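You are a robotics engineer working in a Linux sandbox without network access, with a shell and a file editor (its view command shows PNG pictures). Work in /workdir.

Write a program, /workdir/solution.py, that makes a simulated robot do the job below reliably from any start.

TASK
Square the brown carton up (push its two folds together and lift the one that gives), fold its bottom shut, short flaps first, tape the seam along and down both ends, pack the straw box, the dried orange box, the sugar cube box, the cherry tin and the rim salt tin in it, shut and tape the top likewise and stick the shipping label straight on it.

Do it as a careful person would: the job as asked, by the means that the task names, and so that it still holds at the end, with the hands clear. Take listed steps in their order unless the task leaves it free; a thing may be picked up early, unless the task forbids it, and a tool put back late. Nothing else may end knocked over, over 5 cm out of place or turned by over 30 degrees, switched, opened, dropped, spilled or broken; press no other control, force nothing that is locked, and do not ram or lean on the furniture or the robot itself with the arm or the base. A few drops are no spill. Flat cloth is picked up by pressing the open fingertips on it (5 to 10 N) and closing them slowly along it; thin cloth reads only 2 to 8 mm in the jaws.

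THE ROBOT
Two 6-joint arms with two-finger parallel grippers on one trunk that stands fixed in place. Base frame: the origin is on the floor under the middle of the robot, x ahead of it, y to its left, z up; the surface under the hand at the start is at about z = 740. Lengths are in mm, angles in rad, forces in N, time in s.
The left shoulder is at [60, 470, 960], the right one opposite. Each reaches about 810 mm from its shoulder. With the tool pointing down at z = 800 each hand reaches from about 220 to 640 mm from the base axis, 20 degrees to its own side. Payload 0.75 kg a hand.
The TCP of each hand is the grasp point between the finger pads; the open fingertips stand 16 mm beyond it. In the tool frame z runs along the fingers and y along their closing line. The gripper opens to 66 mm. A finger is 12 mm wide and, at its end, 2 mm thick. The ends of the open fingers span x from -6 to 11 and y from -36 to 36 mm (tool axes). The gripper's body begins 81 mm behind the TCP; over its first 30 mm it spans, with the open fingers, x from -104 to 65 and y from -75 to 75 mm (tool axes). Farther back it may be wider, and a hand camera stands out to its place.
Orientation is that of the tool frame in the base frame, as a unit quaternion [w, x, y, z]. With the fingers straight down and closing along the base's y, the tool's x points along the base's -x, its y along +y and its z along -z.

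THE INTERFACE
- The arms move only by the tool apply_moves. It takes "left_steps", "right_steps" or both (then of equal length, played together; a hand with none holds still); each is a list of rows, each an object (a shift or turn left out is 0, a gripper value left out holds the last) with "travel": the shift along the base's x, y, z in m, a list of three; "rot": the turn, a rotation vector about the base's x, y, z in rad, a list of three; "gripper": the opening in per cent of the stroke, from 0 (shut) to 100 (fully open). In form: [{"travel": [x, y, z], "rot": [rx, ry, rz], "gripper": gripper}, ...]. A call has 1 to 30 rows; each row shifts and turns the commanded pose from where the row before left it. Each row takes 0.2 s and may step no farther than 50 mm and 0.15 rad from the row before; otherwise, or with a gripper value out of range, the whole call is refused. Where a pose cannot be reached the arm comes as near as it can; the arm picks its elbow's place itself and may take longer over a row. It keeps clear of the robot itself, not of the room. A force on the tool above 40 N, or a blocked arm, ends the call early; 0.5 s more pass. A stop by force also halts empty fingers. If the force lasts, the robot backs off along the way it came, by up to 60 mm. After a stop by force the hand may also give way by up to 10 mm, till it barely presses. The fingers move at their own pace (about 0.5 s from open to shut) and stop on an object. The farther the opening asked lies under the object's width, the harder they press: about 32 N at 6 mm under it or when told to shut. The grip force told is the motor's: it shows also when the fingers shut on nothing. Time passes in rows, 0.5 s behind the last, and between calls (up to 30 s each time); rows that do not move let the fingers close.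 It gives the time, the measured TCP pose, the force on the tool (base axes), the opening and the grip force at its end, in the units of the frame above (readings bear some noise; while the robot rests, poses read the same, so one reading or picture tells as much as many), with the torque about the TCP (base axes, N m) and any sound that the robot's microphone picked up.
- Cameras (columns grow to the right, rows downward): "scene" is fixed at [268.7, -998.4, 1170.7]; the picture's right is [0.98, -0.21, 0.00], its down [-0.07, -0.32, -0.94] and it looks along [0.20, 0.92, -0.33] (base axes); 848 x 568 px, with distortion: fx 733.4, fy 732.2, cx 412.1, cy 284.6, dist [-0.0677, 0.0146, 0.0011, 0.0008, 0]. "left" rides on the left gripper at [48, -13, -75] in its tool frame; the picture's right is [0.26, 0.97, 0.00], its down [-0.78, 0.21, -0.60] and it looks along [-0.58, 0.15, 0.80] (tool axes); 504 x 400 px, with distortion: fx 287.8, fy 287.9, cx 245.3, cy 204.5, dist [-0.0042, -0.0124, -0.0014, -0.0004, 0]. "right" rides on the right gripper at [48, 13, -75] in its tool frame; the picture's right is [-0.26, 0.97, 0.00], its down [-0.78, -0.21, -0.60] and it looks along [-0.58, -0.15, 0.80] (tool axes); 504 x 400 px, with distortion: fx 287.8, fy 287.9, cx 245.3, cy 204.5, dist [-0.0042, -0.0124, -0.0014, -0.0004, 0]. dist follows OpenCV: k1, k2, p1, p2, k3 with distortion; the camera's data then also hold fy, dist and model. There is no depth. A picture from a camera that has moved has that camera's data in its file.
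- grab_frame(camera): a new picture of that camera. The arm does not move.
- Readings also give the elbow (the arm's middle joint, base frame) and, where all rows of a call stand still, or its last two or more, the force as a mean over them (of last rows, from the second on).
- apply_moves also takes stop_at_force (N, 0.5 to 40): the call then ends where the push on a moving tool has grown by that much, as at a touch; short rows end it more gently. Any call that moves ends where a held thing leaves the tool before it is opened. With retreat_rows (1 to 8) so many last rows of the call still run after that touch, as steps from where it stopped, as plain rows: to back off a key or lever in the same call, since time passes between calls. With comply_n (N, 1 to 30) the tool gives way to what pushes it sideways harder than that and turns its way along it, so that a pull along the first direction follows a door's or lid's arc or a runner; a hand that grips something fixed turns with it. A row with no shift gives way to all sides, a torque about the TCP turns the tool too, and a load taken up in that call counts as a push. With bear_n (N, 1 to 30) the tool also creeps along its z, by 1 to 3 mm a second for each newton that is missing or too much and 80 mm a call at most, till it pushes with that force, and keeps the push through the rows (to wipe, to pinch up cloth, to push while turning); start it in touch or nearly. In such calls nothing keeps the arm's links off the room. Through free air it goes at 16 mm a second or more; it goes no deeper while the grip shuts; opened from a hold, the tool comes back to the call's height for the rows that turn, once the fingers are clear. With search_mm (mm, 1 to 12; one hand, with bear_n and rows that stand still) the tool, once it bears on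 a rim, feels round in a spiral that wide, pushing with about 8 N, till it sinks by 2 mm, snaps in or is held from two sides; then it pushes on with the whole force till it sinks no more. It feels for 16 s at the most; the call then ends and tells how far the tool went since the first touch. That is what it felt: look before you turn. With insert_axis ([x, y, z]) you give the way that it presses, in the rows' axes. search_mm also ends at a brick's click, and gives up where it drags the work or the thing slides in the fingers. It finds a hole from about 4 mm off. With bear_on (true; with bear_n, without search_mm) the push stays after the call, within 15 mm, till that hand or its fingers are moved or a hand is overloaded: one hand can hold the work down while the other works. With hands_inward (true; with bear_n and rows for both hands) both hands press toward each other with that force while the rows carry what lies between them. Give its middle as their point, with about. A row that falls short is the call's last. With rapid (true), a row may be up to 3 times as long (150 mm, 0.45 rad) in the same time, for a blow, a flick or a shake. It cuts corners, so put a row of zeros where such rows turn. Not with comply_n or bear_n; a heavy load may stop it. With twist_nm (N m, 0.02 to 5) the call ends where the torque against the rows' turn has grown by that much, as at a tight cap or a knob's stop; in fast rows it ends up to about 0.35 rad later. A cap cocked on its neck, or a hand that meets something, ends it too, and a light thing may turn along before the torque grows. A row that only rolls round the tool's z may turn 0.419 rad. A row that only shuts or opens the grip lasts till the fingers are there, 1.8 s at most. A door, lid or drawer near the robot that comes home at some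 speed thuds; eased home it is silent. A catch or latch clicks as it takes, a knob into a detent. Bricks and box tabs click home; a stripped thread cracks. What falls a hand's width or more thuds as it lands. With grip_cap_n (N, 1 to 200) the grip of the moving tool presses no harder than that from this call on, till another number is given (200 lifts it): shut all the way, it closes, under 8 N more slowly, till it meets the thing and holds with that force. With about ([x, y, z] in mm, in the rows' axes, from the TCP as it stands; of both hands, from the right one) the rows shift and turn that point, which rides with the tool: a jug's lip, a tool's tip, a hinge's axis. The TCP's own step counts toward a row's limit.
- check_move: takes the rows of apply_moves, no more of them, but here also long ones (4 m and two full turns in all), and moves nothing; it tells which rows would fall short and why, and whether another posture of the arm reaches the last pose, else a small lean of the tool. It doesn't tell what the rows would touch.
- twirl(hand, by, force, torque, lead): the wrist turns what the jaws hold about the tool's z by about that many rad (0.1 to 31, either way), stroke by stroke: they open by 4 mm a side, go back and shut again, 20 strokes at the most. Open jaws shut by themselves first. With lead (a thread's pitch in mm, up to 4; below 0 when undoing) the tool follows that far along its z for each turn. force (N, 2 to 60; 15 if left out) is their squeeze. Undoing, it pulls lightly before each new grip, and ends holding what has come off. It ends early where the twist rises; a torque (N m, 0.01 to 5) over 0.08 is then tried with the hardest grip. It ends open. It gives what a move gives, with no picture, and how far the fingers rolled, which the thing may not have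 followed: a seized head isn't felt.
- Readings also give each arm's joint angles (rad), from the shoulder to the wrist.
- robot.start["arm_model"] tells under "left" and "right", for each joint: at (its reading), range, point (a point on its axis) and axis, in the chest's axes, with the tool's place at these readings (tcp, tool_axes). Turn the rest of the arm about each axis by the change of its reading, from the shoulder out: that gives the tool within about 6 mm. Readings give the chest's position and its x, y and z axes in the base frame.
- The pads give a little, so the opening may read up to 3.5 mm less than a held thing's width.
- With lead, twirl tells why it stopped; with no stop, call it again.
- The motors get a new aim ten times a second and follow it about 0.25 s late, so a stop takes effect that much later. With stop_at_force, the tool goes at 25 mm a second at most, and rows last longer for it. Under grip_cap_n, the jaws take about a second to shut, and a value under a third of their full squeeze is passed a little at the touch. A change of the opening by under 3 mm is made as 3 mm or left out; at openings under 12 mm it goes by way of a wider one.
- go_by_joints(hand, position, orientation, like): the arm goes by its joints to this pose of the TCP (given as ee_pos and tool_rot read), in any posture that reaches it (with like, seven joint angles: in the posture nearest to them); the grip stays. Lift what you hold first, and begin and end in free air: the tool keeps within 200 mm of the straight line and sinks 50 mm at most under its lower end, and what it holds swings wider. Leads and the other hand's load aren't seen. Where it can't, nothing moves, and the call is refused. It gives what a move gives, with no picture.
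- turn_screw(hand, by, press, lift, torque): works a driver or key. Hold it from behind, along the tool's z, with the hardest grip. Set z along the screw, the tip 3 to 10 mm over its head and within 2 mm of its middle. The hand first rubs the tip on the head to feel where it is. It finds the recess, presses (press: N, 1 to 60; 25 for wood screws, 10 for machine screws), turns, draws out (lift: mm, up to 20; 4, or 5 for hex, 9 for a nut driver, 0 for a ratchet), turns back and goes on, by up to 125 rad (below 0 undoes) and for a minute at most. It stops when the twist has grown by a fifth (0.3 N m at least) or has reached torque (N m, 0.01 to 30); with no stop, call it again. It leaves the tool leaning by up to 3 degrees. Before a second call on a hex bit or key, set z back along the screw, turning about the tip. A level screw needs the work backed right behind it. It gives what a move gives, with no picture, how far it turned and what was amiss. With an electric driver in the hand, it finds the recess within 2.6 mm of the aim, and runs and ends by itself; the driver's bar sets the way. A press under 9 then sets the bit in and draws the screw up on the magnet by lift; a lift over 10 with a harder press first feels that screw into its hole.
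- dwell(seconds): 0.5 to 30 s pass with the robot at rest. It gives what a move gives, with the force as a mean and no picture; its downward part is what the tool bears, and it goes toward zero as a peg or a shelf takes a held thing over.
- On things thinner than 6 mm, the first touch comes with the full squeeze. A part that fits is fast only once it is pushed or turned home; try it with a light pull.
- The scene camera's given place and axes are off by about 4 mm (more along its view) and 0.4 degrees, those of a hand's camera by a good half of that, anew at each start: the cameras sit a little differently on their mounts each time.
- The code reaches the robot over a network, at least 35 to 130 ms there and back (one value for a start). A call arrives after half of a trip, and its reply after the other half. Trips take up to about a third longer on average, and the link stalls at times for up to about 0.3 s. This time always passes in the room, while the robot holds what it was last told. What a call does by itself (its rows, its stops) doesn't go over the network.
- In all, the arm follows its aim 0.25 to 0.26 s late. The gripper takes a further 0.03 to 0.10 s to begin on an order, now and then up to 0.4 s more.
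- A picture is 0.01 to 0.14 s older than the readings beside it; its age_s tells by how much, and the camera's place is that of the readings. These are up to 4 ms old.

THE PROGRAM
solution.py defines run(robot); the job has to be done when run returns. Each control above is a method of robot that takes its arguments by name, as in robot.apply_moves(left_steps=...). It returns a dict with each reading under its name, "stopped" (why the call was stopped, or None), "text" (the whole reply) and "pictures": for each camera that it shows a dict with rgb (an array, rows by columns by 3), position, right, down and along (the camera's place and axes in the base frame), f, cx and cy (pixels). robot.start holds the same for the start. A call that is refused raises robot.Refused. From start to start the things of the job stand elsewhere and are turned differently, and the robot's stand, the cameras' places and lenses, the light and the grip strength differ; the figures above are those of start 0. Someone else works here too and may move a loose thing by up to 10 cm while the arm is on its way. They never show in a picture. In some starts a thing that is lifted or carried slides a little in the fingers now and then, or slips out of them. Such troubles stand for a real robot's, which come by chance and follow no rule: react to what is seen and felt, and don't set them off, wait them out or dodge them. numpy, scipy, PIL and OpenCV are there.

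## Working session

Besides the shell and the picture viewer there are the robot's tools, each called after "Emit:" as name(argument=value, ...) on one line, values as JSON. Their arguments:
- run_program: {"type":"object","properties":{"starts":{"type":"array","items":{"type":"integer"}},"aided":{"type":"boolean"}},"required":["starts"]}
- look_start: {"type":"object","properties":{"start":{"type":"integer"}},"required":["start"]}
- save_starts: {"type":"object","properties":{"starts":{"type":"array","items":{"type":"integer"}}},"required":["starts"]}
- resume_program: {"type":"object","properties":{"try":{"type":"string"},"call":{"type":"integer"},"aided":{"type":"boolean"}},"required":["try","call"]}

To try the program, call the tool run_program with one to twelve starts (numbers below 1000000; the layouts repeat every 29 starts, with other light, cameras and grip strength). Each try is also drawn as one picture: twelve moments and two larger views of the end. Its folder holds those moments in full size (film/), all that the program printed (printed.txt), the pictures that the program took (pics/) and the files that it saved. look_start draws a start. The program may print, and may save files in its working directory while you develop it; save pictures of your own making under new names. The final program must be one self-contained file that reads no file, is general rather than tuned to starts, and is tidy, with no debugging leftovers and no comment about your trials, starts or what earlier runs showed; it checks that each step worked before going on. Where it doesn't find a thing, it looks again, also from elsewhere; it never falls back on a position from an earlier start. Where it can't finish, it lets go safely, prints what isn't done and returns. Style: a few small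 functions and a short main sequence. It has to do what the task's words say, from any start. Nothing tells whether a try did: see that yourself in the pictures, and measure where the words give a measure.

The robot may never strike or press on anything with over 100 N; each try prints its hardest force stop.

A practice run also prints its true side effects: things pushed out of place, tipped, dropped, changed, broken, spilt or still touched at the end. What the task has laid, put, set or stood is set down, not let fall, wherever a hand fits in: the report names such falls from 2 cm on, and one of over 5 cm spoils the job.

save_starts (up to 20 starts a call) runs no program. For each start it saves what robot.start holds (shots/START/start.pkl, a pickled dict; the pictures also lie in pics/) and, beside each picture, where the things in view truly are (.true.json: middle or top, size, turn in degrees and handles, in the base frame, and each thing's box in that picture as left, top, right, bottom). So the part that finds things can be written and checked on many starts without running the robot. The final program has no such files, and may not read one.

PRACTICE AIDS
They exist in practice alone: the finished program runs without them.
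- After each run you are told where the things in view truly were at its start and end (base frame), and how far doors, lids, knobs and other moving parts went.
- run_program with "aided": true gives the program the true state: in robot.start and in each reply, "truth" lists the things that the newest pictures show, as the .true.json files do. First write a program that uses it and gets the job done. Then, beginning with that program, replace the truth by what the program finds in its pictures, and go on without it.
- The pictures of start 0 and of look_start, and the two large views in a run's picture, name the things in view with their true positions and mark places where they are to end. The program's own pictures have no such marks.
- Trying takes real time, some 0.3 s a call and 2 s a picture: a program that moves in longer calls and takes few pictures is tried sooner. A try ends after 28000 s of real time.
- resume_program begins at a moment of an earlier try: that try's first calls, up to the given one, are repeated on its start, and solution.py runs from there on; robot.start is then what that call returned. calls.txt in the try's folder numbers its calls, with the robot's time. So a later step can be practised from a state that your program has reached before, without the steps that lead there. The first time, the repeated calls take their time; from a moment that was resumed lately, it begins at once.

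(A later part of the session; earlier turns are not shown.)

```bash
cd /workdir && cat core.py
```

```text
import cv2
import numpy as np
from scipy.ndimage import map_coordinates
from scipy.optimize import least_squares
from scipy.spatial.transform import Rotation

X, Y, Z = np.eye(3)
TABLE = 740.0


class Failed(Exception):
    """A step that could not be done."""


def persist(tries, step, recover):
    """Do a step; each time that it fails, recover and begin it again."""
    for attempt in range(tries - 1):
        try:
            return step(attempt)
        except Failed as trouble:
            print(f"Trying again, as {trouble}.")
            recover()
    return step(tries - 1)


# ---------------------------------------------------------------- geometry

def vec(*values):
    return np.array(values, float)


def unit(v):
    return np.asarray(v, float) / np.linalg.norm(v)


def rot(vector):
    return cv2.Rodrigues(np.asarray(vector, float))[0]


def turn(axis, degrees):
    return rot(unit(axis) * np.radians(degrees))


def rotvec(matrix):
    return Rotation.from_matrix(matrix).as_rotvec()


def cos(degrees):
    return np.cos(np.radians(degrees))


def sin(degrees):
    return np.sin(np.radians(degrees))


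def level(degrees):
    return vec(cos(degrees), sin(degrees), 0)


def bearing(v):
    return np.degrees(np.arctan2(v[1], v[0]))


def pose(position=(0, 0, 0), axes=np.eye(3)):
    m = np.eye(4)
    m[:3, :3], m[:3, 3] = axes, position
    return m


def inverse(m):
    return pose(-m[:3, :3].T @ m[:3, 3], m[:3, :3].T)


def apply(m, points):
    return np.asarray(points, float) @ m[:3, :3].T + m[:3, 3]


def shifted(m, by):
    return pose(m[:3, 3] + by, m[:3, :3])


def axes_from(z, x=None, y=None):
    """Axes with the given z and with x (or y) as near as may be to the one given."""
    z = unit(z)
    y = unit(np.cross(z, x)) if x is not None else unit(y - z * (z @ y))
    return np.column_stack([np.cross(y, z), y, z])


def between(a, b, t):
    return pose(a[:3, 3] + (b[:3, 3] - a[:3, 3]) * t, rot(rotvec(b[:3, :3] @ a[:3, :3].T) * t) @ a[:3, :3])


def gap(a, b):
    """Distance (mm) and angle (rad) between two poses."""
    return np.linalg.norm(a[:3, 3] - b[:3, 3]), np.linalg.norm(rotvec(b[:3, :3] @ a[:3, :3].T))


# ---------------------------------------------------------------- the arms

UPPER_ARM, FOREARM, HAND, CRANK = 305.94, 300.0, 199.7, 0.1974
LOW = vec(-3.054, -1.815, 0.035, -3.054, -1.833, -3.054)
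HIGH = vec(3.054, 1.222, 3.107, 3.054, 2.199, 3.054)
SOFTNESS = vec(0.33, 0.33, 0.25, 0.7, 0.4, 3.0)     # of the joints, in degrees per N m
STROKE = 66.0


class Arm:
    """Kinematics of one arm, the errors of its readings and what it was last told."""

    def __init__(self, name, side):
        self.name, self.side = name, side
        self.shoulder = vec(60, 470 * side, 960)
        self.camera = pose((48, -13 * side, -75), axes_from((-0.577, 0.154 * side, 0.802), x=(0.257 * side, 0.966, 0)))
        self.offset = np.zeros(6)       # true joint angles less the read ones
        self.mount = np.zeros(6)        # the camera's true place on the hand less the given one
        self.tip = np.zeros(3)          # the fingers' true place on the hand less the given one
        self.bias = np.zeros(6)         # learned part of how far the joints trail everywhere
        self.trim = np.zeros(6)         # and in the present posture
        self.slack = np.zeros(6)        # which way each joint last moved, -1 to 1
        self.load = np.zeros(3)         # the force that the tool is to exert
        self.adrift = False             # whether its command is known only roughly
        self.read = self.q = self.aim = None

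    def chain(self, q):
        """Tool pose, and a point on and the direction of each joint's axis."""
        base = rot(-self.side * q[0] * Z)
        elbow = self.shoulder + base @ rot(Y * (q[1] + CRANK)) @ Z * UPPER_ARM
        fore = base @ rot(Y * (q[1] + q[2]))
        wrist = elbow + fore[:, 2] * FOREARM
        rolled = fore @ rot(-self.side * q[3] * Z)
        tool = rolled @ rot(Y * q[4]) @ rot(-self.side * q[5] * Z)
        points = np.array([self.shoulder, self.shoulder, elbow, wrist, wrist, wrist])
        axes = np.array([-self.side * Z, base[:, 1], base[:, 1],
                         -self.side * fore[:, 2], rolled[:, 1], -self.side * tool[:, 2]])
        return pose(wrist + tool[:, 2] * HAND, tool), points, axes

    def nominal(self, q):
        return self.chain(q)[0]

    def forward(self, q):
        return self.nominal(q) @ pose(self.tip)

    def solutions(self, tool, margin=0.08):
        """The elbow-up joint angles that give this tool pose, within the joints' ranges."""
        w = apply(tool, -self.tip - Z * HAND) - self.shoulder
        d = np.linalg.norm(w)
        if not 120 < d < UPPER_ARM + FOREARM - 3:
            return []
        heading, slope = np.arctan2(w[1], w[0]), np.arctan2(np.hypot(w[0], w[1]), w[2])
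        upper = slope - np.arccos((UPPER_ARM ** 2 + d * d - FOREARM ** 2) / (2 * UPPER_ARM * d)) - CRANK
        fore = slope + np.arccos((FOREARM ** 2 + d * d - UPPER_ARM ** 2) / (2 * FOREARM * d))
        m = (rot(heading * Z) @ rot(fore * Y)).T @ tool[:3, :3]
        found = []
        for s in (1, -1):
            q = vec(-self.side * heading, upper, fore - upper, -self.side * np.arctan2(s * m[1, 2], s * m[0, 2]),
                    s * np.arccos(np.clip(m[2, 2], -1, 1)), -self.side * np.arctan2(s * m[2, 1], -s * m[2, 0]))
            if (q - self.offset > LOW + margin).all() and (q - self.offset < HIGH - margin).all():
                found.append(q)
        return found

    def solve(self, tool, near):
        found = self.solutions(tool)
        if not found:
            raise Failed(f"the {self.name} arm cannot reach {np.round(tool[:3, 3])}")
        return min(found, key=lambda q: np.abs(q - near).sum())

    def weight_torques(self, q):
        """Torque (N m) of the arm's own weight about the shoulder and the elbow."""
        tool, (shoulder, _, elbow, wrist, _, _), axes = self.chain(q)
        ahead = np.cross(axes[1], Z) * 9.81e-3
        hand, fore = wrist + tool[:3, 2] * 75, (elbow + wrist) / 2
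        return (ahead @ (0.56 * (elbow - shoulder) + 0.75 * (fore - shoulder) + hand - shoulder),
                ahead @ (0.75 * (fore - elbow) + hand - elbow))

    def true_joints(self, read):
        return read + self.offset + vec(0, np.radians(0.025) * (self.weight_torques(read)[0] - 6), 0, 0, 0, 0)

    def aim_for(self, q, slack):
        """The pose to command so that, after sag, friction and load, the joints truly stand at q."""
        shoulder, elbow = self.weight_torques(q)
        tool, points, axes = self.chain(q)
        wrist = axes @ np.cross(Z, tool[:3, 2])
        sag = vec(0, -0.18 * shoulder, -0.08 * elbow, -0.55 * wrist[3], -0.35 * wrist[4], 0)
        friction = vec(0.2, 0.44 + 0.08 * abs(shoulder), 0.45, 0.17, 0.21, 0.24)
        strain = SOFTNESS * (np.cross(axes, tool[:3, 3] - points) @ self.load) / 1000
        lead = np.radians(sag + friction * slack + strain) + self.bias + self.trim
        return self.nominal(2 * q - self.true_joints(q) + lead)

    @property
    def goal(self):
        """Where the tool is meant to be."""
        return self.forward(self.q)

    @property
    def tool(self):
        """Where the tool truly is."""
        return self.forward(self.true_joints(self.read))


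class Rig:
    """Both arms and the cameras, in true coordinates."""

    def __init__(self, robot):
        self.robot = robot
        self.left, self.right = self.arms = Arm("left", 1), Arm("right", -1)
        self.tones, self.heard = {}, ""
        self.take(robot.start)
        for arm in self.arms:
            self.jump(arm, parked(arm))

    def take(self, reply):
        if "left_ee_pos" in reply:
            self.reply = reply
            for arm in self.arms:
                arm.read = np.delete(reply[arm.name + "_joint angles"], 2).astype(float)
        return reply

    def call(self, control, **arguments):
        reply = getattr(self.robot, control)(**arguments)
        self.heard += "".join(line for line in reply["text"].splitlines() if line.startswith("heard"))
        return self.take(reply)

    def jump(self, arm, q):
        """Go far by the robot's own planner, which also makes its command known."""
        arm.q, arm.slack, arm.trim = q, np.sign(q - arm.read), np.zeros(6)
        arm.aim, arm.adrift = arm.aim_for(q, arm.slack), False
        self.call("go_by_joints", hand=arm.name, position=arm.aim[:3, 3].tolist(), like=np.insert(q, 2, 0).tolist(),
                  orientation=np.roll(Rotation.from_matrix(arm.aim[:3, :3]).as_quat(), 1).tolist())

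    def resync(self, arm):
        arm.q, arm.slack, arm.trim, arm.load = arm.true_joints(arm.read), np.zeros(6), np.zeros(6), np.zeros(3)
        arm.aim, arm.adrift = arm.aim_for(arm.q, arm.slack), True

    def width(self, arm):
        return self.reply[arm.name + "_grip_width"]

    def force(self, arm):
        return np.array(self.reply[arm.name + "_force"], float)

    def look(self, arm=None):
        """A new picture from a hand's camera, or from the scene's."""
        name = arm.name if arm else "scene"
        view = View(self.call("grab_frame", camera=name)["pictures"][name], arm)
        self.tones.setdefault(name, view.balance(self.tones.get(name)))
        return view

    def play(self, tracks, grips=None, loads=None, **options):
        """Run through lists of joint angles, one row each, easing into the loads."""
        count = max(len(track) for track in tracks.values())
        for first in range(0, count, 30):
            steps = {}
            for arm, track in tracks.items():
                rows = steps[arm.name + "_steps"] = []
                for i in range(first, min(first + 30, count)):
                    q = track[min(i, len(track) - 1)]
                    arm.slack = np.clip(arm.slack + (q - arm.q) / 0.004, -1, 1)
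                    arm.trim = arm.trim * np.exp(-np.abs(q - arm.q) / 0.1)
                    if loads and arm in loads:
                        arm.load = arm.load + (loads[arm] - arm.load) / (count - i)
                    aim = arm.aim_for(q, arm.slack)
                    distance, angle = gap(arm.aim, aim)
                    aim = between(arm.aim, aim, min(1, 49.5 / max(distance, 1), 0.149 / max(angle, 0.01)))
                    rows.append({"travel": ((aim[:3, 3] - arm.aim[:3, 3]) / 1000).tolist(),
                                 "rot": rotvec(aim[:3, :3] @ arm.aim[:3, :3].T).tolist()})
                    if grips and arm in grips:
                        rows[-1]["gripper"] = float(np.clip(100 * grips[arm] / STROKE, 0, 100))
                    arm.q, arm.aim = q, aim
            reply = self.call("apply_moves", **steps, **options)
            if reply["stopped"] or "out of reach" in reply["text"]:
                for arm in tracks:
                    self.resync(arm)
                raise Failed(f"a move was cut short: {reply['stopped'] or 'out of reach'}")

    def move(self, ways, speed=120, grips=None, **options):
        """Move the tools in straight lines through their lists of poses, in step with each other."""
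        tracks = {arm: [arm.q] for arm in ways}
        for poses in zip(*ways.values()):
            starts = [arm.forward(tracks[arm][-1]) for arm in ways]
            longest = max(max(d, 330 * a) for d, a in map(gap, starts, poses))
            count = max(1, int(np.ceil(longest / (0.2 * speed))))
            for arm, start, end in zip(ways, starts, poses):
                for i in range(count):
                    tracks[arm].append(arm.solve(between(start, end, (i + 1) / count), tracks[arm][-1]))
        self.play({arm: track[1:] for arm, track in tracks.items()}, grips, **options)

    def go(self, arm, *poses, grip=None, **options):
        self.move({arm: poses}, grips=None if grip is None else {arm: grip}, **options)

    def swing(self, targets, grips=None, speed=190):
        """Move to the given joint angles through joint space."""
        tracks = {}
        for arm, q in targets.items():
            if arm.adrift or q[4] * arm.q[4] < 0.03:
                self.jump(arm, q)
            fine = [arm.forward(arm.q + (q - arm.q) * t) for t in np.linspace(0, 1, 13)]
            longest = 12 * max(max(d, 330 * a) for d, a in map(gap, fine, fine[1:]))
            count = int(max(longest, 200 * np.abs(q - arm.q).max()) / (0.2 * speed)) + 1
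            tracks[arm] = [arm.q + (q - arm.q) * (i + 1) / count for i in range(count)]
        self.play(tracks, grips)

    def grip(self, arm, width, **options):
        self.play({arm: [arm.q]}, {arm: width}, **options)

    def bear(self, loads, rows=4):
        """Where the tools stand, come to exert these forces."""
        self.play({arm: [arm.q] * rows for arm in loads}, loads=loads)

    def settle(self, *arms, within=1.2):
        """In free air, take out what the joints still trail."""
        for _ in range(3):
            late = [arm for arm in arms if gap(arm.tool, arm.goal)[0] > within]
            if not late:
                return
            for arm in late:
                error = arm.q - arm.true_joints(arm.read)
                off = np.abs(error) > 0.0015
                arm.bias = arm.bias + 0.1 * error
                arm.trim = arm.trim + off * np.where(error * arm.slack > 0, 0.8, 0.4) * error
                arm.slack = np.where(off, np.sign(error), arm.slack)
            self.play({arm: [arm.q] for arm in late})


# ---------------------------------------------------------------- pictures

CARD_WARMTH = 0.35      # log(red / blue) of the carton, above the table's


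class View:
    """A picture, with the true place of the camera that took it."""

    def __init__(self, picture, arm=None):
        self.rgb, self.arm = picture["rgb"], arm
        self.matrix = np.array([[picture["f"], 0, picture["cx"]], [0, picture["fy"], picture["cy"]], [0, 0, 1]])
        self.dist = np.array(picture["dist"], float)
        self.pose = pose(picture["position"], axes_from(picture["along"], x=picture["right"]))
        if arm:
            self.read = arm.read
            self.on_hand = inverse(arm.nominal(arm.read)) @ self.pose
            self.place()
        smooth = cv2.GaussianBlur(self.rgb.astype(np.float32), (0, 0), 0.7) + 4
        red, green, blue = np.log(smooth).transpose(2, 0, 1)
        self.warm, self.green, self.bright = red - blue, green - (red + blue) / 2, smooth.max(2)

    def place(self):
        """Work out a hand camera's true pose from what is known of its arm's errors."""
        arm = self.arm
        self.mounted = pose(self.on_hand[:3, 3] + arm.mount[:3], rot(arm.mount[3:]) @ self.on_hand[:3, :3])
        self.tool = arm.forward(arm.true_joints(self.read))
        self.pose = self.tool @ self.mounted

    def balance(self, tone=None):
        """Make the colours relative to the table's; without a guess at its tone, find it beside the carton's."""
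        grid = np.stack(np.meshgrid(np.arange(280, 660, 5.0), np.arange(-480, 520, 5.0), [TABLE]), -1).reshape(-1, 3)
< truncated lines 354-377 >
...ay / np.maximum(share, 0.5), 0.5, 0.3) * ramp(self.bright, 18, 30)
        return inside, (1 - inside) * ramp(self.bright, 45, 60)

    def project(self, points, camera=None):
        camera = self.pose if camera is None else camera
        c = (np.asarray(points, float) - camera[:3, 3]) @ camera[:3, :3]
        depth = np.maximum(c[..., 2], 5)
        x, y = c[..., 0] / depth, c[..., 1] / depth
        k1, k2, p1, p2, k3 = self.dist
        r2 = np.minimum(x * x + y * y, 1.6)
        scale = 1 + r2 * (k1 + r2 * (k2 + r2 * k3))
        u = x * scale + 2 * p1 * x * y + p2 * (r2 + 2 * x * x)
        v = y * scale + p1 * (r2 + 2 * y * y) + 2 * p2 * x * y
        return np.stack([u, v], -1) * self.matrix[[0, 1], [0, 1]] + self.matrix[:2, 2]

    def sample(self, image, points, outside=0):
        uv = self.project(points)
        return map_coordinates(image, [uv[..., 1], uv[..., 0]], order=1, cval=outside)

    def on_level(self, pixels, z):
        flat = cv2.undistortPoints(np.asarray(pixels, float).reshape(-1, 1, 2), self.matrix, self.dist).reshape(-1, 2)
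        rays = np.c_[flat, np.ones(len(flat))] @ self.pose[:3, :3].T
        return self.pose[:3, 3] + rays * ((z - self.pose[2, 3]) / rays[:, 2:])


# ---------------------------------------------------------------- fitting shapes to pictures

CUBE = np.array([[i, j, k] for i in (-0.5, 0.5) for j in (-0.5, 0.5) for k in (-0.5, 0.5)])


def block(centre, size, axes=np.eye(3)):
    return np.asarray(centre, float) + (CUBE * size) @ axes.T


def drum(centre, diameter, height):
    ring = np.linspace(0, 360, 32, endpoint=False)
    return centre + np.array([(cos(a) * diameter / 2, sin(a) * diameter / 2, z * height) for a in ring for z in (-0.5, 0.5)])


def ramp(image, low, high):
    return np.clip((image - low) / (high - low), 0, 1)


def hulls(view, parts, camera=None):
    """The picture of convex parts: their corners' pixels, the order round each, and the mask of all."""
    pixels = view.project(parts, camera)
    rings = [cv2.convexHull(p.astype(np.float32), returnPoints=False)[:, 0] for p in pixels]
    mask = np.zeros(view.bright.shape, np.uint8)
    for p, ring in zip(pixels, rings):
        cv2.fillConvexPoly(mask, np.round(p[ring] * 8).astype(np.int32), 1, shift=3)
    return pixels, rings, cv2.morphologyEx(mask, cv2.MORPH_CLOSE, np.ones((5, 5), np.uint8))


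def spots(parts, marks):
    """Points on edges, each given as part, corner, next corner and share of the way."""
    part, first, second = marks[:, :3].astype(int).T
    return parts[part, first] * (1 - marks[:, 3:]) + parts[part, second] * marks[:, 3:]


def outline(view, parts, camera=None, spacing=6):
    """Marks along the parts' common outline, with their pixels and outward normals."""
    pixels, rings, mask = hulls(view, parts, camera)
    marks, normals = [(0, 0, 0, 0)], [(0, 0)]
    for part, (p, ring) in enumerate(zip(pixels, rings)):
        for i, j in zip(ring, np.roll(ring, -1)):
            edge = p[j] - p[i]
            length = np.linalg.norm(edge)
            if 0.5 * spacing < length < 2000:
                normal = vec(edge[1], -edge[0]) / length
                count = max(1, int(length / spacing))
                marks += [(part, i, j, (k + 0.5) / count) for k in range(count)]
                normals += [normal * np.sign(normal @ (p[i] - p.mean(0)))] * count
    marks, normals = np.array(marks, float)[1:], np.array(normals, float)[1:]
    at = view.project(spots(parts, marks), camera)
    beyond = at + 2 * normals
    keep = map_coordinates(mask, [beyond[:, 1], beyond[:, 0]], order=0, cval=1) == 0
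    return marks[keep], at[keep], normals[keep]


def find_steps(inside, outside, at, normals, reach):
    """Along each normal, the pixel where 'inside' gives way to 'outside', and whether there is one."""
    along = np.arange(-reach - 3, reach + 3.1, 0.5)
    line = at[:, None] + normals[:, None] * along[None, :, None]
    ins, outs = (map_coordinates(image, [line[..., 1], line[..., 0]], order=1) for image in (inside, outside))
    ins, outs = (np.lib.stride_tricks.sliding_window_view(a, 13, axis=1) for a in (ins, outs))
    score = ins[..., :5].mean(2) * outs[..., 8:].mean(2)
    best = np.argmax(score * (1 - 0.2 * np.abs(along[6:-6]) / reach), 1)
    rows = np.arange(len(at))
    share = ins[rows, best] / (ins[rows, best] + outs[rows, best] + 1e-3)
    return score[rows, best] > 0.5, at + normals * (along[best + 6] + (share.sum(1) - 6.5) / 2)[:, None]


def fit(pictures, build, start, sigma, reaches, spacing=6):
    """Adjust the numbers of a shape, build(numbers), until its outline lies on the pictures' edges.

    Each picture is a view, its images of inside and outside, and which of the parts they show.
    Returns the numbers and the share of the outline's visible marks that found their edge."""
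    numbers = np.array(start, float)
    for reach in reaches:
        parts, matches, seen = build(numbers), [], 0
        for view, (inside, outside), which in pictures:
            marks, at, normals = outline(view, parts[which], spacing=spacing)
            if len(marks):
                found, edge = find_steps(inside, outside, at, normals, reach)
                matches.append((view, which, marks[found], edge[found], normals[found]))
                seen += (map_coordinates(inside + outside, [at[:, 1], at[:, 0]], order=0) > 0.5).sum()

        def misses(x):
            shape = build(x)
            return np.concatenate([((view.project(spots(shape[which], marks)) - edge) * normals).sum(1)
                                   for view, which, marks, edge, normals in matches] + [(x - start) / sigma])

        numbers = least_squares(misses, numbers, loss="soft_l1", f_scale=max(0.5, reach / 8),
                                x_scale=sigma, max_nfev=8).x
    return numbers, (np.abs(misses(numbers)[:-len(numbers)]) < 1.5).sum() / max(seen, 25)


def agreement(view, inside, outside, parts):
    """The share of the parts' visible outline that lies on an edge of the picture; 1 if next to none is visible."""
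    _, at, normals = outline(view, parts)
    found, edge = find_steps(inside, outside, at, normals, 3)
    seen = (map_coordinates(inside + outside, [at[:, 1], at[:, 0]], order=0) > 0.5).sum()
    return (found & (np.linalg.norm(edge - at, axis=1) < 2)).sum() / seen if seen > 30 else 1


def layers(views, colours, which=slice(None)):
    return [(view, colours(view), which) for view in views]


def search(views, parts, colours, headings, allowed=None):
    """The score, and the x, y and heading, at which these parts cover the most of their colour with the least round them."""
    xs, ys, height = np.arange(80, 880, 4.0), np.arange(-740, 720, 4.0), parts[..., 2].mean()
    grid = np.stack([*np.meshgrid(xs, ys, indexing="ij"), np.full((len(xs), len(ys)), TABLE + height)], -1)
    inside, outside = np.sum([[view.sample(image, grid) for image in colours(view)] for view in views], 0)
    evidence = (inside / np.maximum(inside + outside, 1)).astype(np.float32)
    half, best = int(np.abs(parts[..., :2]).max() / 2.8) + 7, (-1, None)
    for heading in headings:
        mask = np.zeros((2 * half + 1,) * 2, np.uint8)
        for corners in parts @ turn(Z, heading).T:
            cv2.fillConvexPoly(mask, cv2.convexHull(np.round(corners[:, 1::-1] / 4 + half).astype(np.int32)), 1)
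        rim = cv2.dilate(mask, cv2.getStructuringElement(cv2.MORPH_ELLIPSE, (13, 13))) - mask
        score = cv2.filter2D(evidence, -1, mask / mask.sum() - rim / rim.sum(), borderType=cv2.BORDER_CONSTANT)
        if allowed:
            score[~allowed(grid[..., :2])] = -1
        i, j = np.unravel_index(score.argmax(), score.shape)
        if score[i, j] > best[0]:
            best = score[i, j], vec(xs[i], ys[j], heading)
    return best


# ---------------------------------------------------------------- the carton's shape

LENGTH, WIDTH, BOARD, FLAP = 240.0, 170.0, 3.6, 86.0
HINGE_HEIGHTS = 51.0, 47.0      # of the long and the short flaps, from the walls' middle


def carton_parts(square, bottom=(0, 0, 0, 0), top=(0, 0, 0, 0)):
    """Walls and flaps round the carton's middle: x along it, y across it, z to its top.

    square is the angle at the folds; the flaps' angles go front, right, back, left, and 90 is shut."""
    across = vec(-cos(square), sin(square), 0) * WIDTH / 2
    corners = [X * LENGTH / 2 - across, -X * LENGTH / 2 - across, -X * LENGTH / 2 + across, X * LENGTH / 2 + across]
    parts = []
    for i in range(4):
        first, second = corners[i], corners[(i + 1) % 4]
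        span, along, height = np.linalg.norm(second - first), unit(second - first), HINGE_HEIGHTS[i % 2]
        inward = vec(along[1], -along[0], 0)
        middle = (first + second - inward * BOARD) / 2
        parts.append(block(middle, (span, BOARD, 2 * height), np.column_stack([along, inward, Z])))
        for end, angle in ((-Z, bottom[i]), (Z, top[i])):
            out, face = end * cos(angle) + inward * sin(angle), inward * cos(angle) - end * sin(angle)
            parts.append(block(middle + end * height + out * FLAP / 2, (span - 4, BOARD, FLAP),
                               np.column_stack([along, face, out])))
    return np.array(parts)


def on_table(x, y, heading, z=0):
    return pose((x, y, TABLE + z), turn(Z, heading))


LYING = np.column_stack([Y, Z, X])      # the carton on its front wall, its top away from the robot
FLAT = apply(pose(Z * (BOARD + WIDTH / 2 * sin(2)), LYING), carton_parts(2))
FINGERTIPS = np.array([[(x, side * (STROKE / 2 + y), z)
                        for z, xs, ys in ((16, (-1.2, 8.6), (0, 1.5)), (-6, (-7, 12.9), (1, 11.7)))
                        for x in xs for y in ys] for side in (1, -1)])


# ---------------------------------------------------------------- finding the flat carton, and calibrating on it

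def fit_fingers(arm, views):
    """Find the camera's place on the hand from where the open fingertips show."""
    for reach in (18, 8, 4, 3):
        matches = []
        for view in views:
            view.place()
            marks, at, normals = outline(view, FINGERTIPS, view.mounted, spacing=4)
            light = ramp(view.bright / np.percentile(view.bright[:150], 70), 0.35, 0.8)
            found, edge = find_steps(1 - light, light, at, normals, reach)
            found &= spots(FINGERTIPS, marks)[:, 2] > -4
            matches.append((view, spots(FINGERTIPS, marks[found]), edge[found], normals[found]))

        def misses(x):
            return np.concatenate([((view.project(points, shifted(view.mounted, x - arm.mount[:3])) - edge) * normals)
                                   .sum(1) for view, points, edge, normals in matches] + [x / 2.5])

        arm.mount[:3] = least_squares(misses, arm.mount[:3], loss="soft_l1", f_scale=0.5).x


def fit_arms(arms, views, place):
    """Find the errors of the arms' readings, and the flat carton's place, from pictures of it."""
    spread = np.r_[np.radians([1, 0.7, 0.7, 2, 2, 2, 0.25, 0.25, 0.25]), 1.5, 1.5, 1.5]
    sigma, start = np.r_[100, 100, 20, spread, spread], np.r_[place, np.zeros(24)]
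    numbers, images = start, [view.cardboard() for view in views]

    def adopt(x):
        for arm, errors in zip(arms, x[3:].reshape(2, -1)):
            arm.offset, arm.mount[3:], arm.tip = np.split(errors, (6, 9))
        for view in views:
            view.place()
        return apply(on_table(*x[:3]), FLAT)

    for reach in (36, 24, 12, 6, 3, 3):
        parts, matches = adopt(numbers), []
        for view, (inside, outside) in zip(views, images):
            marks, at, normals = outline(view, parts, spacing=9)
            found, edge = find_steps(inside, outside, at, normals, reach)
            matches.append((view, marks[found], edge[found], normals[found]))

        def misses(x):
            shape = adopt(x)
            return np.concatenate([((view.project(spots(shape, marks)) - edge) * normals).sum(1)
                                   for view, marks, edge, normals in matches] + [2 * (x - start) / sigma])

        numbers = least_squares(misses, numbers, loss="soft_l1", f_scale=max(0.5, reach / 8),
                                x_scale=sigma, max_nfev=5).x
    parts = adopt(numbers)
    return numbers[:3], min(agreement(view, *image, parts) for view, image in zip(views, images))


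DOWN = turn(Y, 180)


def viewpoint(arm, eye, target, down):
    """The tool pose that puts the camera at eye, with target above the picture's middle."""
    axes = axes_from(np.subtract(target, eye), y=np.asarray(down, float)) @ turn(X, -10)
    return pose(eye, axes) @ inverse(arm.camera)


def parked(arm):
    return arm.solve(pose((290, 440 * arm.side, 1100), turn(Z, -20 * arm.side) @ DOWN), vec(0, 0, 1.5, 0, 1.5, 0))


def park(rig, *arms):
    rig.swing({arm: parked(arm) for arm in arms}, {arm: STROKE for arm in arms})


def varied_postures(arm, target, count):
    """Joint angles that show the target to the arm's camera and differ as much as may be."""
    chance, found = np.random.default_rng(0), []
    for _ in range(1500):
        eye = chance.uniform((220, -60, 1040), (480, 430, 1260)) * (1, arm.side, 1)
        tool = viewpoint(arm, eye, target, turn(Z, chance.uniform(-180, 180)) @ X)
        if tool[2, 3] > 980 and tool[0, 3] < 500 and tool[2, 2] < -0.3:
            found += [q for q in arm.solutions(tool, 0.35) if q[4] > 0.35 and abs(q[3]) < 1.5 and abs(q[5]) < 2]
    found, chosen = np.array(found), [parked(arm)]
    for _ in range(count):
        apart = np.linalg.norm((found[:, None] - np.array(chosen)) * (3, 3, 2, 1, 1, 0.7), axis=2).min(1)
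        chosen.append(found[apart.argmax()])
    return sorted(chosen[1:], key=lambda q: q[5])


def overview(rig, arm, across):
    tool = viewpoint(arm, (330, 170 * arm.side + across, 1230), (440, across, TABLE), X)
    rig.swing({arm: min(arm.solutions(tool), key=lambda q: -q[4], default=arm.q)})
    view = rig.look(arm)
    park(rig, arm)
    return view


def survey(rig):
    """Find the flat carton and calibrate both arms on it. Returns its pose, and the pictures."""
    views = []
    for across in (0, 150, -150):
        views += [overview(rig, arm, across) for arm in rig.arms]
        score, place = search(views, FLAT, View.cardboard, range(-45, 46, 3))
        if score > 0.5:
            break
    else:
        raise Failed("the flat carton was not found")
    for arm in rig.arms:
        for q in varied_postures(arm, vec(*place[:2], TABLE), 8):
            rig.swing({arm: q})
            views.append(rig.look(arm))
        park(rig, arm)
        fit_fingers(arm, [view for view in views if view.arm is arm])
    views.append(overview(rig, rig.left, across))
    place, agreed = fit_arms(rig.arms, views, place)
    for arm in rig.arms:
        arm.q = arm.true_joints(arm.q)
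    print('survey agreement', round(agreed, 2))
    if agreed < 0.45:
        raise Failed("the pictures of the flat carton do not agree")
    return on_table(*place), views
```

```bash
cd /workdir && cat steps.py
```

```text
from see import *


# ---------------------------------------------------------------- squaring the carton and standing it up

def pusher(contact, push, lean, up=Z):
    """The fingers side by side, their tips at contact, leaning from -up towards push."""
    axes = axes_from(push * sin(lean) - up * cos(lean), x=push * cos(lean) + up * sin(lean))
    return pose(contact, axes) @ pose((-np.interp(lean, (80, 100), (8.6, -1.2)), 0, -16))


def at_left_fold(arm, fold, square, press, lift=0, lean=24):
    """The shut fingers against the left fold, or so much higher on the wall."""
    contact = apply(fold, (0, -press, lift + np.interp(square, (25, 45), (6, 9))))
    push = min(bearing(-fold[:3, 1]), bearing(contact - arm.shoulder) - 30)
    return pusher(contact, level(push), lean + np.interp(square, (60, 85), (0, 5)))


def at_right_fold(fold, square, press, hover=10):
    """One finger behind the right fold; the other is higher, and comes over the carton as that opens."""
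    tilt, swivel = np.interp(square, (25, 45, 85, 120), (20, 30, 30, 22)), np.interp(square, (45, 85), (-90, -35))
    below = STROKE * sin(tilt) - BOARD - hover
    corner = vec(0, -LENGTH - WIDTH * cos(square) - BOARD * sin(square), BOARD + WIDTH * sin(square))
    tip = corner + vec(0, press + below * min(cos(square) / sin(square), np.interp(square, (45, 65), (-0.2, 0.2))), -below)
    axes = turn(Z, swivel) @ turn(X, tilt) @ turn(Y, np.interp(square, (85, 120), (5, -20))) @ turn(X, 180)
    return fold @ pose(tip, axes) @ pose((1.2, -STROKE / 2, -16))


def both(rig, pairs, **options):
    return rig.move(dict(zip(rig.arms, zip(*pairs))), **options)


def lying(square):
    """The carton's middle, from its left fold on the table."""
    return pose((0, -LENGTH / 2 - WIDTH / 2 * cos(square), BOARD + WIDTH / 2 * sin(square)), LYING)


def fold_way(rig, fold, first):
    """Where the left fold is to be at each angle: it slides so far that both hands reach."""
    def slid(square, by):
        return fold @ pose(-Y * by * np.interp(cos(square), (cos(85), cos(np.clip(first, 35, 80))), (1, 0)))

    slide = min(range(0 if first > 20 else 40, 171, 10), key=lambda by: max(
        stretch(rig.left, at_left_fold(rig.left, slid(85, by), 85, 0)), stretch(rig.right, at_right_fold(slid(85, by), 135, 0))))
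    return lambda square: slid(square, slide)


def push_folds(rig, fold, first, force):
    """Push the folds together and lift the right one, till the carton is nearly square."""
    left, right = rig.arms

    def hands(square, press=0):
        return at_left_fold(left, fold(square), square, press), at_right_fold(fold(square), square, press)

    def squeeze(force):
        return {left: (-fold(0)[:3, 1] - 0.25 * Z) * force, right: fold(0)[:3, 1] * force}

    wide = hands(first, -7)
    inside = at_left_fold(left, fold(0), first, -16, 22), shifted(hands(first, 25 if first < 20 else -7)[1], Z * 22)
    rig.swing({arm: arm.solve(higher(arm, tool, 120), arm.q) for arm, tool in zip(rig.arms, inside)}, {left: 0, right: STROKE})
    both(rig, [inside])
    both(rig, [(at_left_fold(left, fold(0), first, -12, 14), shifted(wide[1], Z * 20)),
               (at_left_fold(left, fold(0), first, -8, 9), shifted(wide[1], Z * 15))], speed=40)
    rig.settle(left, right)
    both(rig, [wide, hands(first)], speed=40); rig.angles('touch')
    if first < 20:
        rig.bear(squeeze(force), 6); rig.angles('pressed')
        apart = (left.tool - right.tool)[:3, 3] - np.subtract(*hands(first))[:3, 3]
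        both(rig, [hands(square) for square in (6, 10)], speed=25); rig.angles('10')
        both(rig, [hands(square) for square in (15, 20, 25)], speed=40); rig.angles('25')
        both(rig, [hands(square) for square in (30, 35)], speed=70, loads=squeeze(0.6 * force)); rig.angles('35')
        print('apart', np.round(apart @ fold(0)[:3, :3], 1), np.round(((left.tool - right.tool)[:3, 3] - np.subtract(*hands(35))[:3, 3]) @ fold(0)[:3, :3], 1))
        both(rig, [hands(40, 2), hands(45, 3)], speed=70, loads=squeeze(0)); rig.angles('45')
    both(rig, [hands(square, 3) for square in np.linspace(max(first, 50), 85, 8)], speed=70); rig.angles('85')


def square_up(rig, carton, first, force):
    """Open the carton from this angle, and go so far past square that it springs back to it. Returns its pose."""
    left, right = rig.arms
    fold = carton @ inverse(lying(first))
    fold = fold_way(rig, shifted(fold, Z * (TABLE - fold[2, 3])), first)
    push_folds(rig, fold, first, force)
    end = fold(85)
    rig.go(right, at_right_fold(end, 85, 2, -7), speed=40)
    rig.go(left, at_left_fold(left, end, 85, -7, 4), at_left_fold(left, end, 85, 0, 45, 44), speed=60)
    both(rig, [(at_left_fold(left, end, a, 50 * cos(a) - 2, 45, 44), at_right_fold(end, a, 3, -7))
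               for a in range(90, 106, 5)], speed=50); rig.angles('105')
    rig.go(left, shifted(left.goal, end[:3, 1] * 130 + Z * 100))
    rig.go(right, *(at_right_fold(end, a, 0, -7) for a in range(110, 136, 5)), speed=70); rig.angles('135')
    rig.call("dwell", seconds=11)
    rig.go(right, *(at_right_fold(end, a, -2, -3) for a in range(130, 89, -5)), speed=70)
    rig.go(right, at_right_fold(end, 90, -10, 60), speed=40)
    return end @ lying(90)


def on_wall(carton, normal, up, lean, gap=0, at=(0, 0, 0)):
    """The open fingertips on the wall with this outward normal, the hand leaning towards up (carton's axes)."""
    reach = abs(normal @ vec(LENGTH, WIDTH, 0)) / 2 + BOARD + gap
    return carton @ pusher(normal * reach + at, -normal, lean, up)


def stand_up(rig, start, end):
    """Press the lying carton between both hands, which hold only when nearly level, and stand it on its top flaps."""
    end = end @ pose(axes=turn(Z, -90) @ turn(Y, 90) @ LYING)
    up = unit(start[2, :3] + end[2, :3])

    def hand(arm, roll, carton, gap=0):
        return on_wall(carton, X * arm.side, up * roll, 90 - 13 * roll, gap, (0, 51, -10))

    def hands(carton, gap=0):
        return [hand(arm, rolls[arm], carton, gap) for arm in rig.arms]

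    def squeeze(carton, force):
        return {arm: carton[:3, 0] * -arm.side * force for arm in rig.arms}

    def raised(carton):
        return shifted(carton, Z * (TABLE + 180 - carton[2, 3]))

    rolls = {arm: 1 if ease(arm, [hand(arm, 1, start, 25), hand(arm, 1, start)]) > 0.15 else -1 for arm in rig.arms}
    wide = hands(start, 25)
    rig.swing({arm: max(arm.solutions(shifted(tool, Z * 150)), key=lambda q: q[4] * rolls[arm])
               for arm, tool in zip(rig.arms, wide)}, {arm: STROKE for arm in rig.arms}); rig.angles('above')
    both(rig, [wide, hands(start, 10)])
    rig.settle(*rig.arms); rig.angles('near')
    both(rig, [hands(start)], speed=30)
    rig.bear(squeeze(start, 13)); rig.angles('grip')
    both(rig, [hands(raised(start))], speed=80); rig.angles('lifted')
    both(rig, [hands(between(raised(start), raised(end), t)) for t in np.linspace(0, 1, 10)[1:]], loads=squeeze(end, 13))
    rig.angles('turned')
    both(rig, [hands(shifted(end, -Z * 2))], speed=50); rig.angles('down')
    rig.bear(squeeze(end, 0))
    both(rig, [hands(end, 25), [shifted(tool, Z * 170) for tool in hands(end, 40)]]); rig.angles('free')


def standing(x, y, heading, height):
    """The carton's middle, x towards its left end and z up."""
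    return on_table(x, y, heading + 90, height)


ON_FLAPS, ON_BOTTOM = HINGE_HEIGHTS[0] + FLAP, HINGE_HEIGHTS[0] + BOARD / 2


def above(rig, tools, height=120, grips=None):
    rig.swing({arm: arm.solve(higher(arm, tool, height), parked(arm)) for arm, tool in tools.items()}, grips)


def hinge_of(carton, normal):
    """The middle of the upper hinge of the wall with this outward normal (carton's axes)."""
    return apply(carton, normal * (abs(normal @ vec(LENGTH, WIDTH, 0)) + BOARD) / 2 + Z * HINGE_HEIGHTS[int(abs(normal[0]))])


def on_flap(carton, normal, angle, axes, gap=0):
    """The shut fingertips on the outer face of a short flap that is folded in by this angle."""
    outward = carton[:3, :3] @ normal
    face = outward * cos(angle) + Z * sin(angle)
    contact = hinge_of(carton, normal) + (Z * cos(angle) - outward * sin(angle)) * 62 + face * (BOARD / 2 + gap)
    return pose(contact, axes) @ pose((-3.7 + 4.9 * np.clip(4 * face @ axes[:, 0], -1, 1), 0, -16))


def folding(arm, carton):
    """The poses by which a hand folds in its short flap."""
    normal = X * arm.side
    inward = carton[:3, :3] @ -normal

    def way(lean, roll):
        axes = axes_from(inward * sin(lean) - Z * cos(lean), x=inward * roll)
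        start = on_flap(carton, normal, 0, axes, 22)
        return [shifted(start, Z * 50), start] + [on_flap(carton, normal, a, axes) for a in np.linspace(0, 130, 15)]

    return easiest(arm, [way(lean, roll) for lean in (20, 10) for roll in (1, -1)], 0.2)


def fold_short_flaps(rig, carton):
    """Both at once, so that the carton doesn't slide, and so far in that they stay nearly shut."""
    ways = {arm: folding(arm, carton) for arm in rig.arms}
    above(rig, {arm: way[0] for arm, way in ways.items()}, 0, {arm: 0 for arm in rig.arms}); rig.angles('above')
    rig.move({arm: way[1:2] for arm, way in ways.items()})
    rig.settle(*rig.arms); rig.angles('near')
    rig.move({arm: way[2:] for arm, way in ways.items()}, speed=70); rig.angles('fold')
    rig.call("dwell", seconds=8)
    rig.move({arm: [way[-4], way[-6], higher(arm, way[-6], 130)] for arm, way in ways.items()}); rig.angles('off')


def wedge(arm, carton):
    """The poses by which the open fingers go between the short flaps, and so hold both down."""
    along, across = carton[:3, 0], carton[:3, 1]

    def way(lean):
        axes = axes_from(-across * sin(20) - along * sin(lean) - Z * cos(20) * cos(lean), x=across)
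        tips = carton[:3, 3] - across * 17 - along * 0.6 * lean + Z * (HINGE_HEIGHTS[1] - 19 - 0.2 * lean)
        tool = pose(tips, axes) @ pose((-3.7, 0, -16))
        return [shifted(tool, Z * 60) @ pose(-Z * 60), shifted(tool, Z * 50), tool]

    return easiest(arm, [way(lean) for lean in (0, 15, 28)])


def dragging(arm, carton, along):
    """The poses by which level fingers, lying on a long flap's edge, draw it shut in steps of 5 degrees."""
    inward = carton[:3, 1] * arm.side

    def way(askew):
        def on_edge(angle):
            edge = hinge_of(carton, Y * -arm.side) + carton[:3, 0] * along + (Z * cos(angle) + inward * sin(angle)) * FLAP
            axes = pusher(edge, turn(Z, askew) @ inward, np.interp(angle, (10, 45, 90), (82, 73, 63)))[:3, :3]
            return pose(edge + Z * BOARD / 2 * sin(angle), axes) @ pose((8, 0, 8))

        shutting = [on_edge(angle) for angle in range(0, 91, 5)]
        return [shifted(shutting[0], Z * 50), shifted(shutting[0], Z * 12), *shutting]

    return easiest(arm, [way(askew) for askew in (20, 35, 50)])


def fold_long_flaps(rig, carton):
    """Shut one over the short flaps, then the other. The left hand stays on the seam."""
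    left, right = rig.arms
    hold, first, second = wedge(right, carton), dragging(left, carton, 90), dragging(right, carton, -40)
    above(rig, {right: hold[0], left: first[0]}, 0, {right: STROKE, left: 0}); rig.angles('above')
    rig.move({right: hold[1:2], left: first[1:2]})
    rig.settle(left, right)
    rig.go(right, hold[2], speed=60); rig.angles('wedged')
    press(rig, left, first[2], 9)
    rig.go(left, *first[3:10], speed=50); rig.angles('drag')
    rig.go(right, hold[1], hold[0])
    rig.go(left, *first[10:], speed=50); rig.angles('first shut')
    helping = pose(apply(carton, (-30, -18, ON_BOTTOM)), hold[2][:3, :3]) @ pose((-8.6, 0, -16))
    rig.go(right, shifted(helping, Z * 12), grip=20)
    press(rig, right, helping, 7); rig.angles('helping')
    aside = shifted(first[-1], carton[:3, 1] * -42)
    lift(rig, left)
    rig.go(left, shifted(aside, Z * 14))
    press(rig, left, aside, 7); rig.angles('aside')
    lift(rig, right, 130)
    above(rig, {right: second[0]}, 0, {right: 0})
    rig.go(right, second[1])
    press(rig, right, second[2], 9)
    rig.go(right, *second[3:10], speed=50); rig.angles('drag'); rig.snap()
    rig.go(right, *second[10:], speed=50); rig.angles('second shut')
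    lift(rig, left); rig.angles('left off')
    rig.go(left, shifted(holding_seam(carton, 50), Z * 14))
    press(rig, left, holding_seam(carton, 50), 12); rig.angles('clamped'); rig.snap()
    lift(rig, right, 120)
    rig.angles('off')


def holding_seam(carton, along):
    """The left hand lying low, its fingertips over the seam."""
    return pusher(apply(carton, (along, 10, ON_BOTTOM + 4)), turn(Z, 30) @ carton[:3, 1], 66)


def press(rig, arm, tool, force):
    """From just above, come down on something and push on it."""
    rig.settle(arm, within=2)
    rig.go(arm, tool, speed=25)
    rig.bear({arm: -Z * force}, 3)


def lift(rig, arm, height=14):
    rig.bear({arm: 0 * Z}, 2)
    rig.go(arm, higher(arm, arm.goal, min(height, 40)), higher(arm, arm.goal, height))


def swivel(rig, start, end):
    """Pinch a standing flap and slide the carton round by it."""
    def way(arm, along, lean, roll):
        axes = turn(Y, lean) @ turn(Z, roll) @ DOWN
        grip = inverse(start) @ pose(hinge_of(start, Y * -arm.side), start[:3, :3]) @ pose((along, 0, FLAP - 35), axes)
        held = [between(start, end, t) @ grip for t in np.linspace(0, 1, 7)]
        return [shifted(held[0], Z * 70), *held, shifted(held[-1], Z * 70)]

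    options = [(arm, easiest(arm, [way(arm, along, lean, roll) for lean in (0, 20, -20, 35, -35)
                                   for along in (0, 45, -45, 90, -90) for roll in (0, 180)])) for arm in rig.arms]
    arm, poses = max(options, key=lambda option: ease(*option))
    above(rig, {arm: poses[0]}, 0, {arm: 40})
    rig.go(arm, poses[1])
    rig.settle(arm)
    rig.grip(arm, 0); rig.angles('pinched')
    rig.go(arm, *poses[2:-1], speed=90)
    rig.settle(arm); rig.angles('swivelled')
    rig.grip(arm, 40)
    rig.go(arm, poses[-1]); rig.angles('let go')


# ---------------------------------------------------------------- the tape gun

ROLLER, NOSE, HANDLE = vec(142, -50, 0), vec(153, -50, -27), vec(-44, -17, -12)      # x to its nose, z up as it lies
HANG, GUN_WEIGHT = 40, 4


def gun_grip(pitch):
    """The hand on the gun's handle, leaning towards the handle's end."""
    return pose(HANDLE, turn(Y, -pitch) @ turn(X, 180)) @ pose(-Z * 10)


def tipping(arm, gun):
    """The gun is too heavy to be held level. So the hand lets it swivel on its nose, then draws it back and steeper."""
    def way(askew, draw):
        lying = gun @ pose(HANDLE, turn(Z, askew)) @ pose(-HANDLE)
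        swivelling = [lying @ pose(NOSE, turn(Y, a)) @ pose(-NOSE) @ gun_grip(12 + a) for a in np.linspace(0, HANG - 12, 5)]
        steeper = [lying @ pose(NOSE - X * draw * a, turn(Y, HANG - 12 + a)) @ pose(-NOSE) @ gun_grip(HANG) for a in (9, 18, 26)]
        return [shifted(swivelling[0], Z * 45), *swivelling, *steeper, higher(arm, steeper[-1], 60)]

    return easiest(arm, [way(askew, draw) for draw in (2.5, 4, 5.5) for askew in (0, 4, -4, 8, -8, 12, -12, 15, -15)], 0.12)


def turning_round(arm, tool):
    """The poses that take the gun, as it was picked up, high over the table and round until it hangs."""
    spin = np.sign(arm.solve(tool, parked(arm))[5])
    start = bearing(tool[:3, 1]) + 90
    return [higher(arm, tool, 45)] + [
        pose((400, -420, 1080), turn(Z, start + (57 + 180 * spin - start) * t) @ turn(Y, 52 + 38 * t) @ gun_grip(HANG)[:3, :3])
        for t in np.linspace(0.2, 1, 9)]


def take_gun(rig, gun):
    arm = rig.right
    way = tipping(arm, gun)
    way += turning_round(arm, way[-1])
    above(rig, {arm: way[0]}, 100, {arm: 46})
    rig.go(arm, way[0])
    rig.settle(arm)
    rig.go(arm, way[1], speed=50)
    rig.settle(arm)
    rig.grip(arm, 0, grip_cap_n=13); rig.gun('gripped')
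    rig.go(arm, *way[2:6], speed=60, loads={arm: Z * GUN_WEIGHT / 2})
    rig.grip(arm, 0, grip_cap_n=200); rig.gun('tight')
    rig.go(arm, *way[6:10], speed=80, loads={arm: Z * GUN_WEIGHT}); rig.gun('lifted')
    rig.go(arm, *way[10:]); rig.gun('hanging')
    return way


def put_gun_back(rig, way):
    arm = rig.right
    rig.go(arm, *way[:8:-1]); rig.gun('back')
    rig.go(arm, *(shifted(tool, Z * 18) for tool in way[8:5:-1]), way[5], speed=80); rig.gun('nose down')
    rig.grip(arm, 0, grip_cap_n=13)
    rig.go(arm, *way[4:1:-1], shifted(way[1], Z * 2), speed=50, loads={arm: 0 * Z}); rig.gun('lying')
    rig.grip(arm, 46, grip_cap_n=200)
    rig.go(arm, way[0], higher(arm, way[0], 100)); rig.gun('let go')


END = LENGTH / 2 + BOARD + 12      # the roller's middle when it is on an end wall


def taping(carton, grip, along, down, lean):
    """The hand that has the roller so far along the seam and down from the top, and the handle leaning ahead."""
    axes = turn(Y, lean) @ np.column_stack([-Z, -X, Y])
    return carton @ pose((along, 0, ON_BOTTOM - down), axes) @ pose(-ROLLER) @ grip


def tape_seam(rig, carton, grip):
    """Up the right end, along the seam and down the left end, where the blade cuts the tape."""
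    left, right = rig.arms
    ahead = carton[:3, 0]

    def roll(stages, push=0 * Z, speed=50):
        rig.go(right, *(taping(carton, grip, *stage) for stage in stages), speed=speed, loads={right: push + Z * GUN_WEIGHT})
        rig.tp(carton, stages[-1])

    hanging, clear = right.goal, min(55, carton[2, 3] + ON_BOTTOM - TABLE - 135)
    rig.go(right, shifted(taping(carton, grip, -END - 25, clear, 14), carton[:3, 1] * 140))
    roll([(-END - 22, clear, 14), (-END - 16, 55, 10)], speed=120)
    rig.settle(right)
    roll([(-END, 55, 10)], speed=30)
    roll([(-END, 55, 10)] * 4, ahead * 11)
    roll([(-END, 8, 12)], ahead * 11)
    roll([(-END, -12, 14), (-END + 12, -18, 15), (-108, -15, 16)])
    roll([(-108, -12, 16)] * 3, -Z * 8)
    roll([(-60, -12, 20)], -Z * 8)
    lift(rig, left)
    aside = shifted(holding_seam(carton, 20), carton[:3, 1] * -65)
    rig.go(left, shifted(aside, Z * 14))
    press(rig, left, aside, 12)
    roll([(0, -12, 28), (110, -12, 52)], -Z * 8, 60)
    roll([(END - 8, -15, 54), (END + 2, -6, 55), (END + 1, 16, 55)])
    roll([(END, 16, 55)] * 4, -ahead * 11)
    roll([(END, 68, 55)], -ahead * 11)
    roll([(END + 10, 66, 46), (END + 22, 58, 40), (END + 20, -35, 38)], speed=100)
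    rig.go(right, shifted(hanging, Z * (right.goal[2, 3] + 45 - hanging[2, 3])))


# ---------------------------------------------------------------- turning the carton upright

def flipping(start, end):
    """The hands' poses on the long walls: the right one rolls the carton end over end, the left one is the pivot."""
    first, last, up = start @ pose(-Z * 26), end @ pose(Z * 26), turn(Y, -30) @ Z

    def hands(share, height=None, gap=0):
        grip = between(first, last, share) @ pose(axes=turn(Y, 180 * share))
        grip[2, 3] = grip[2, 3] if height is None else TABLE + height
        pivot = apply(grip, -Y * (WIDTH / 2 + BOARD + gap) - turn(Y, -30) @ X * 20)
        return pusher(pivot, level(-90), 105, -Z), on_wall(grip, Y, up, 90 - 13 * grip[2, :3] @ up, gap)

    return [hands(0, 230, 25), hands(0, gap=25), hands(0, gap=10), hands(0),
            *(hands(share, 180) for share in np.linspace(0, 1, 13)),
            hands(1, last[2, 3] - TABLE - 2), hands(1, gap=25), hands(1, 260, 40)]


def flip(rig, start, end):
    left, right = rig.arms
    way = flipping(start, end)

    def squeeze(carton, force):
        return {arm: carton[:3, 1] * arm.side * force for arm in rig.arms}

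    above(rig, dict(zip(rig.arms, way[0])), 0, {left: 0, right: STROKE}); rig.angles('above')
    both(rig, way[1:3])
    rig.settle(left, right); rig.angles('near')
    both(rig, way[3:4], speed=30)
    rig.bear(squeeze(start, 13)); rig.angles('grip')
    both(rig, way[4:5], speed=80); rig.angles('lifted')
    both(rig, way[5:11], loads=squeeze(between(start, end, .5), 13)); rig.angles('half'); rig.snap()
    both(rig, way[11:-3], loads=squeeze(end, 13)); rig.angles('turned')
    both(rig, way[-3:-2], speed=50); rig.angles('down')
    rig.bear(squeeze(end, 0))
    both(rig, way[-2:]); rig.angles('free')


# ---------------------------------------------------------------- packing

FLOOR = -HINGE_HEIGHTS[1] + BOARD / 2


def item_grip(item, pitch, tilt=0):
    """The pads on the item's sides, the hand leaning towards its camera by pitch and sideways by tilt."""
    return pose(Z * (item.size[2] - 10), turn(X, tilt) @ turn(Y, pitch) @ turn(X, 180)) @ pose((-3.5, 0, -8))


def opening(item):
    return min(STROKE, item.size[1] + 20)


def lifting(arm, tool):
    """The poses by which the hand comes to a grasp, and lifts what it took higher than the carton."""
    return [tool @ pose(-Z * 130), tool @ pose(-Z * 35), tool, *(higher(arm, tool, height) for height in (50, 130, 225))]


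def yaws(item):
    return range(0, 360, 20) if item.round else (0, 180)


def swept(arm, item, way):
    """Points of the hand along its way, and of the forearm at the grasp."""
    wrist = apply(way[2], -Z * HAND)
    forearm = wrist - Z * 25 + np.outer((50, 100, 150), unit(arm.shoulder + Z * 100 - wrist))
    return np.vstack([hand_at(tool, opening(item)) for tool in way[:5]] + [forearm])


def stowing(arm, carton, item):
    """The poses that lower an item to its slot. The hand only just fits between the long flaps, so it tilts to a lane."""
    along, across, pitch = item.slot
    half, side = item.size[1] / 2, np.sign(across)
    tilt = np.degrees(np.arcsin(across / (item.size[2] - 5 + 100 * cos(pitch))))
    tool = carton @ pose((along, across - side * half, FLOOR + 2), turn(X, tilt)) @ pose(Y * side * half) @ item_grip(item, pitch)
    rail = tool @ pose(-Z * 92)
    entry = pose(rail[:3, 3] - carton[:3, 0] * 0.25 * along, carton[:3, :3] @ item_grip(item, max(pitch, 0))[:3, :3])
    inside = [shifted(between(entry, rail, share) @ pose(Z * 92), Z * height) for share, height in ((0, 105), (1, 40), (1, 0))]
    return [higher(arm, inside[0], 120), higher(arm, inside[0], 50), *inside]


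def upright_solid(carton):
    return pose((*carton[:2, 3], TABLE + 95), carton[:3, :3]), (LENGTH + 12, WIDTH + 12, 190)
```

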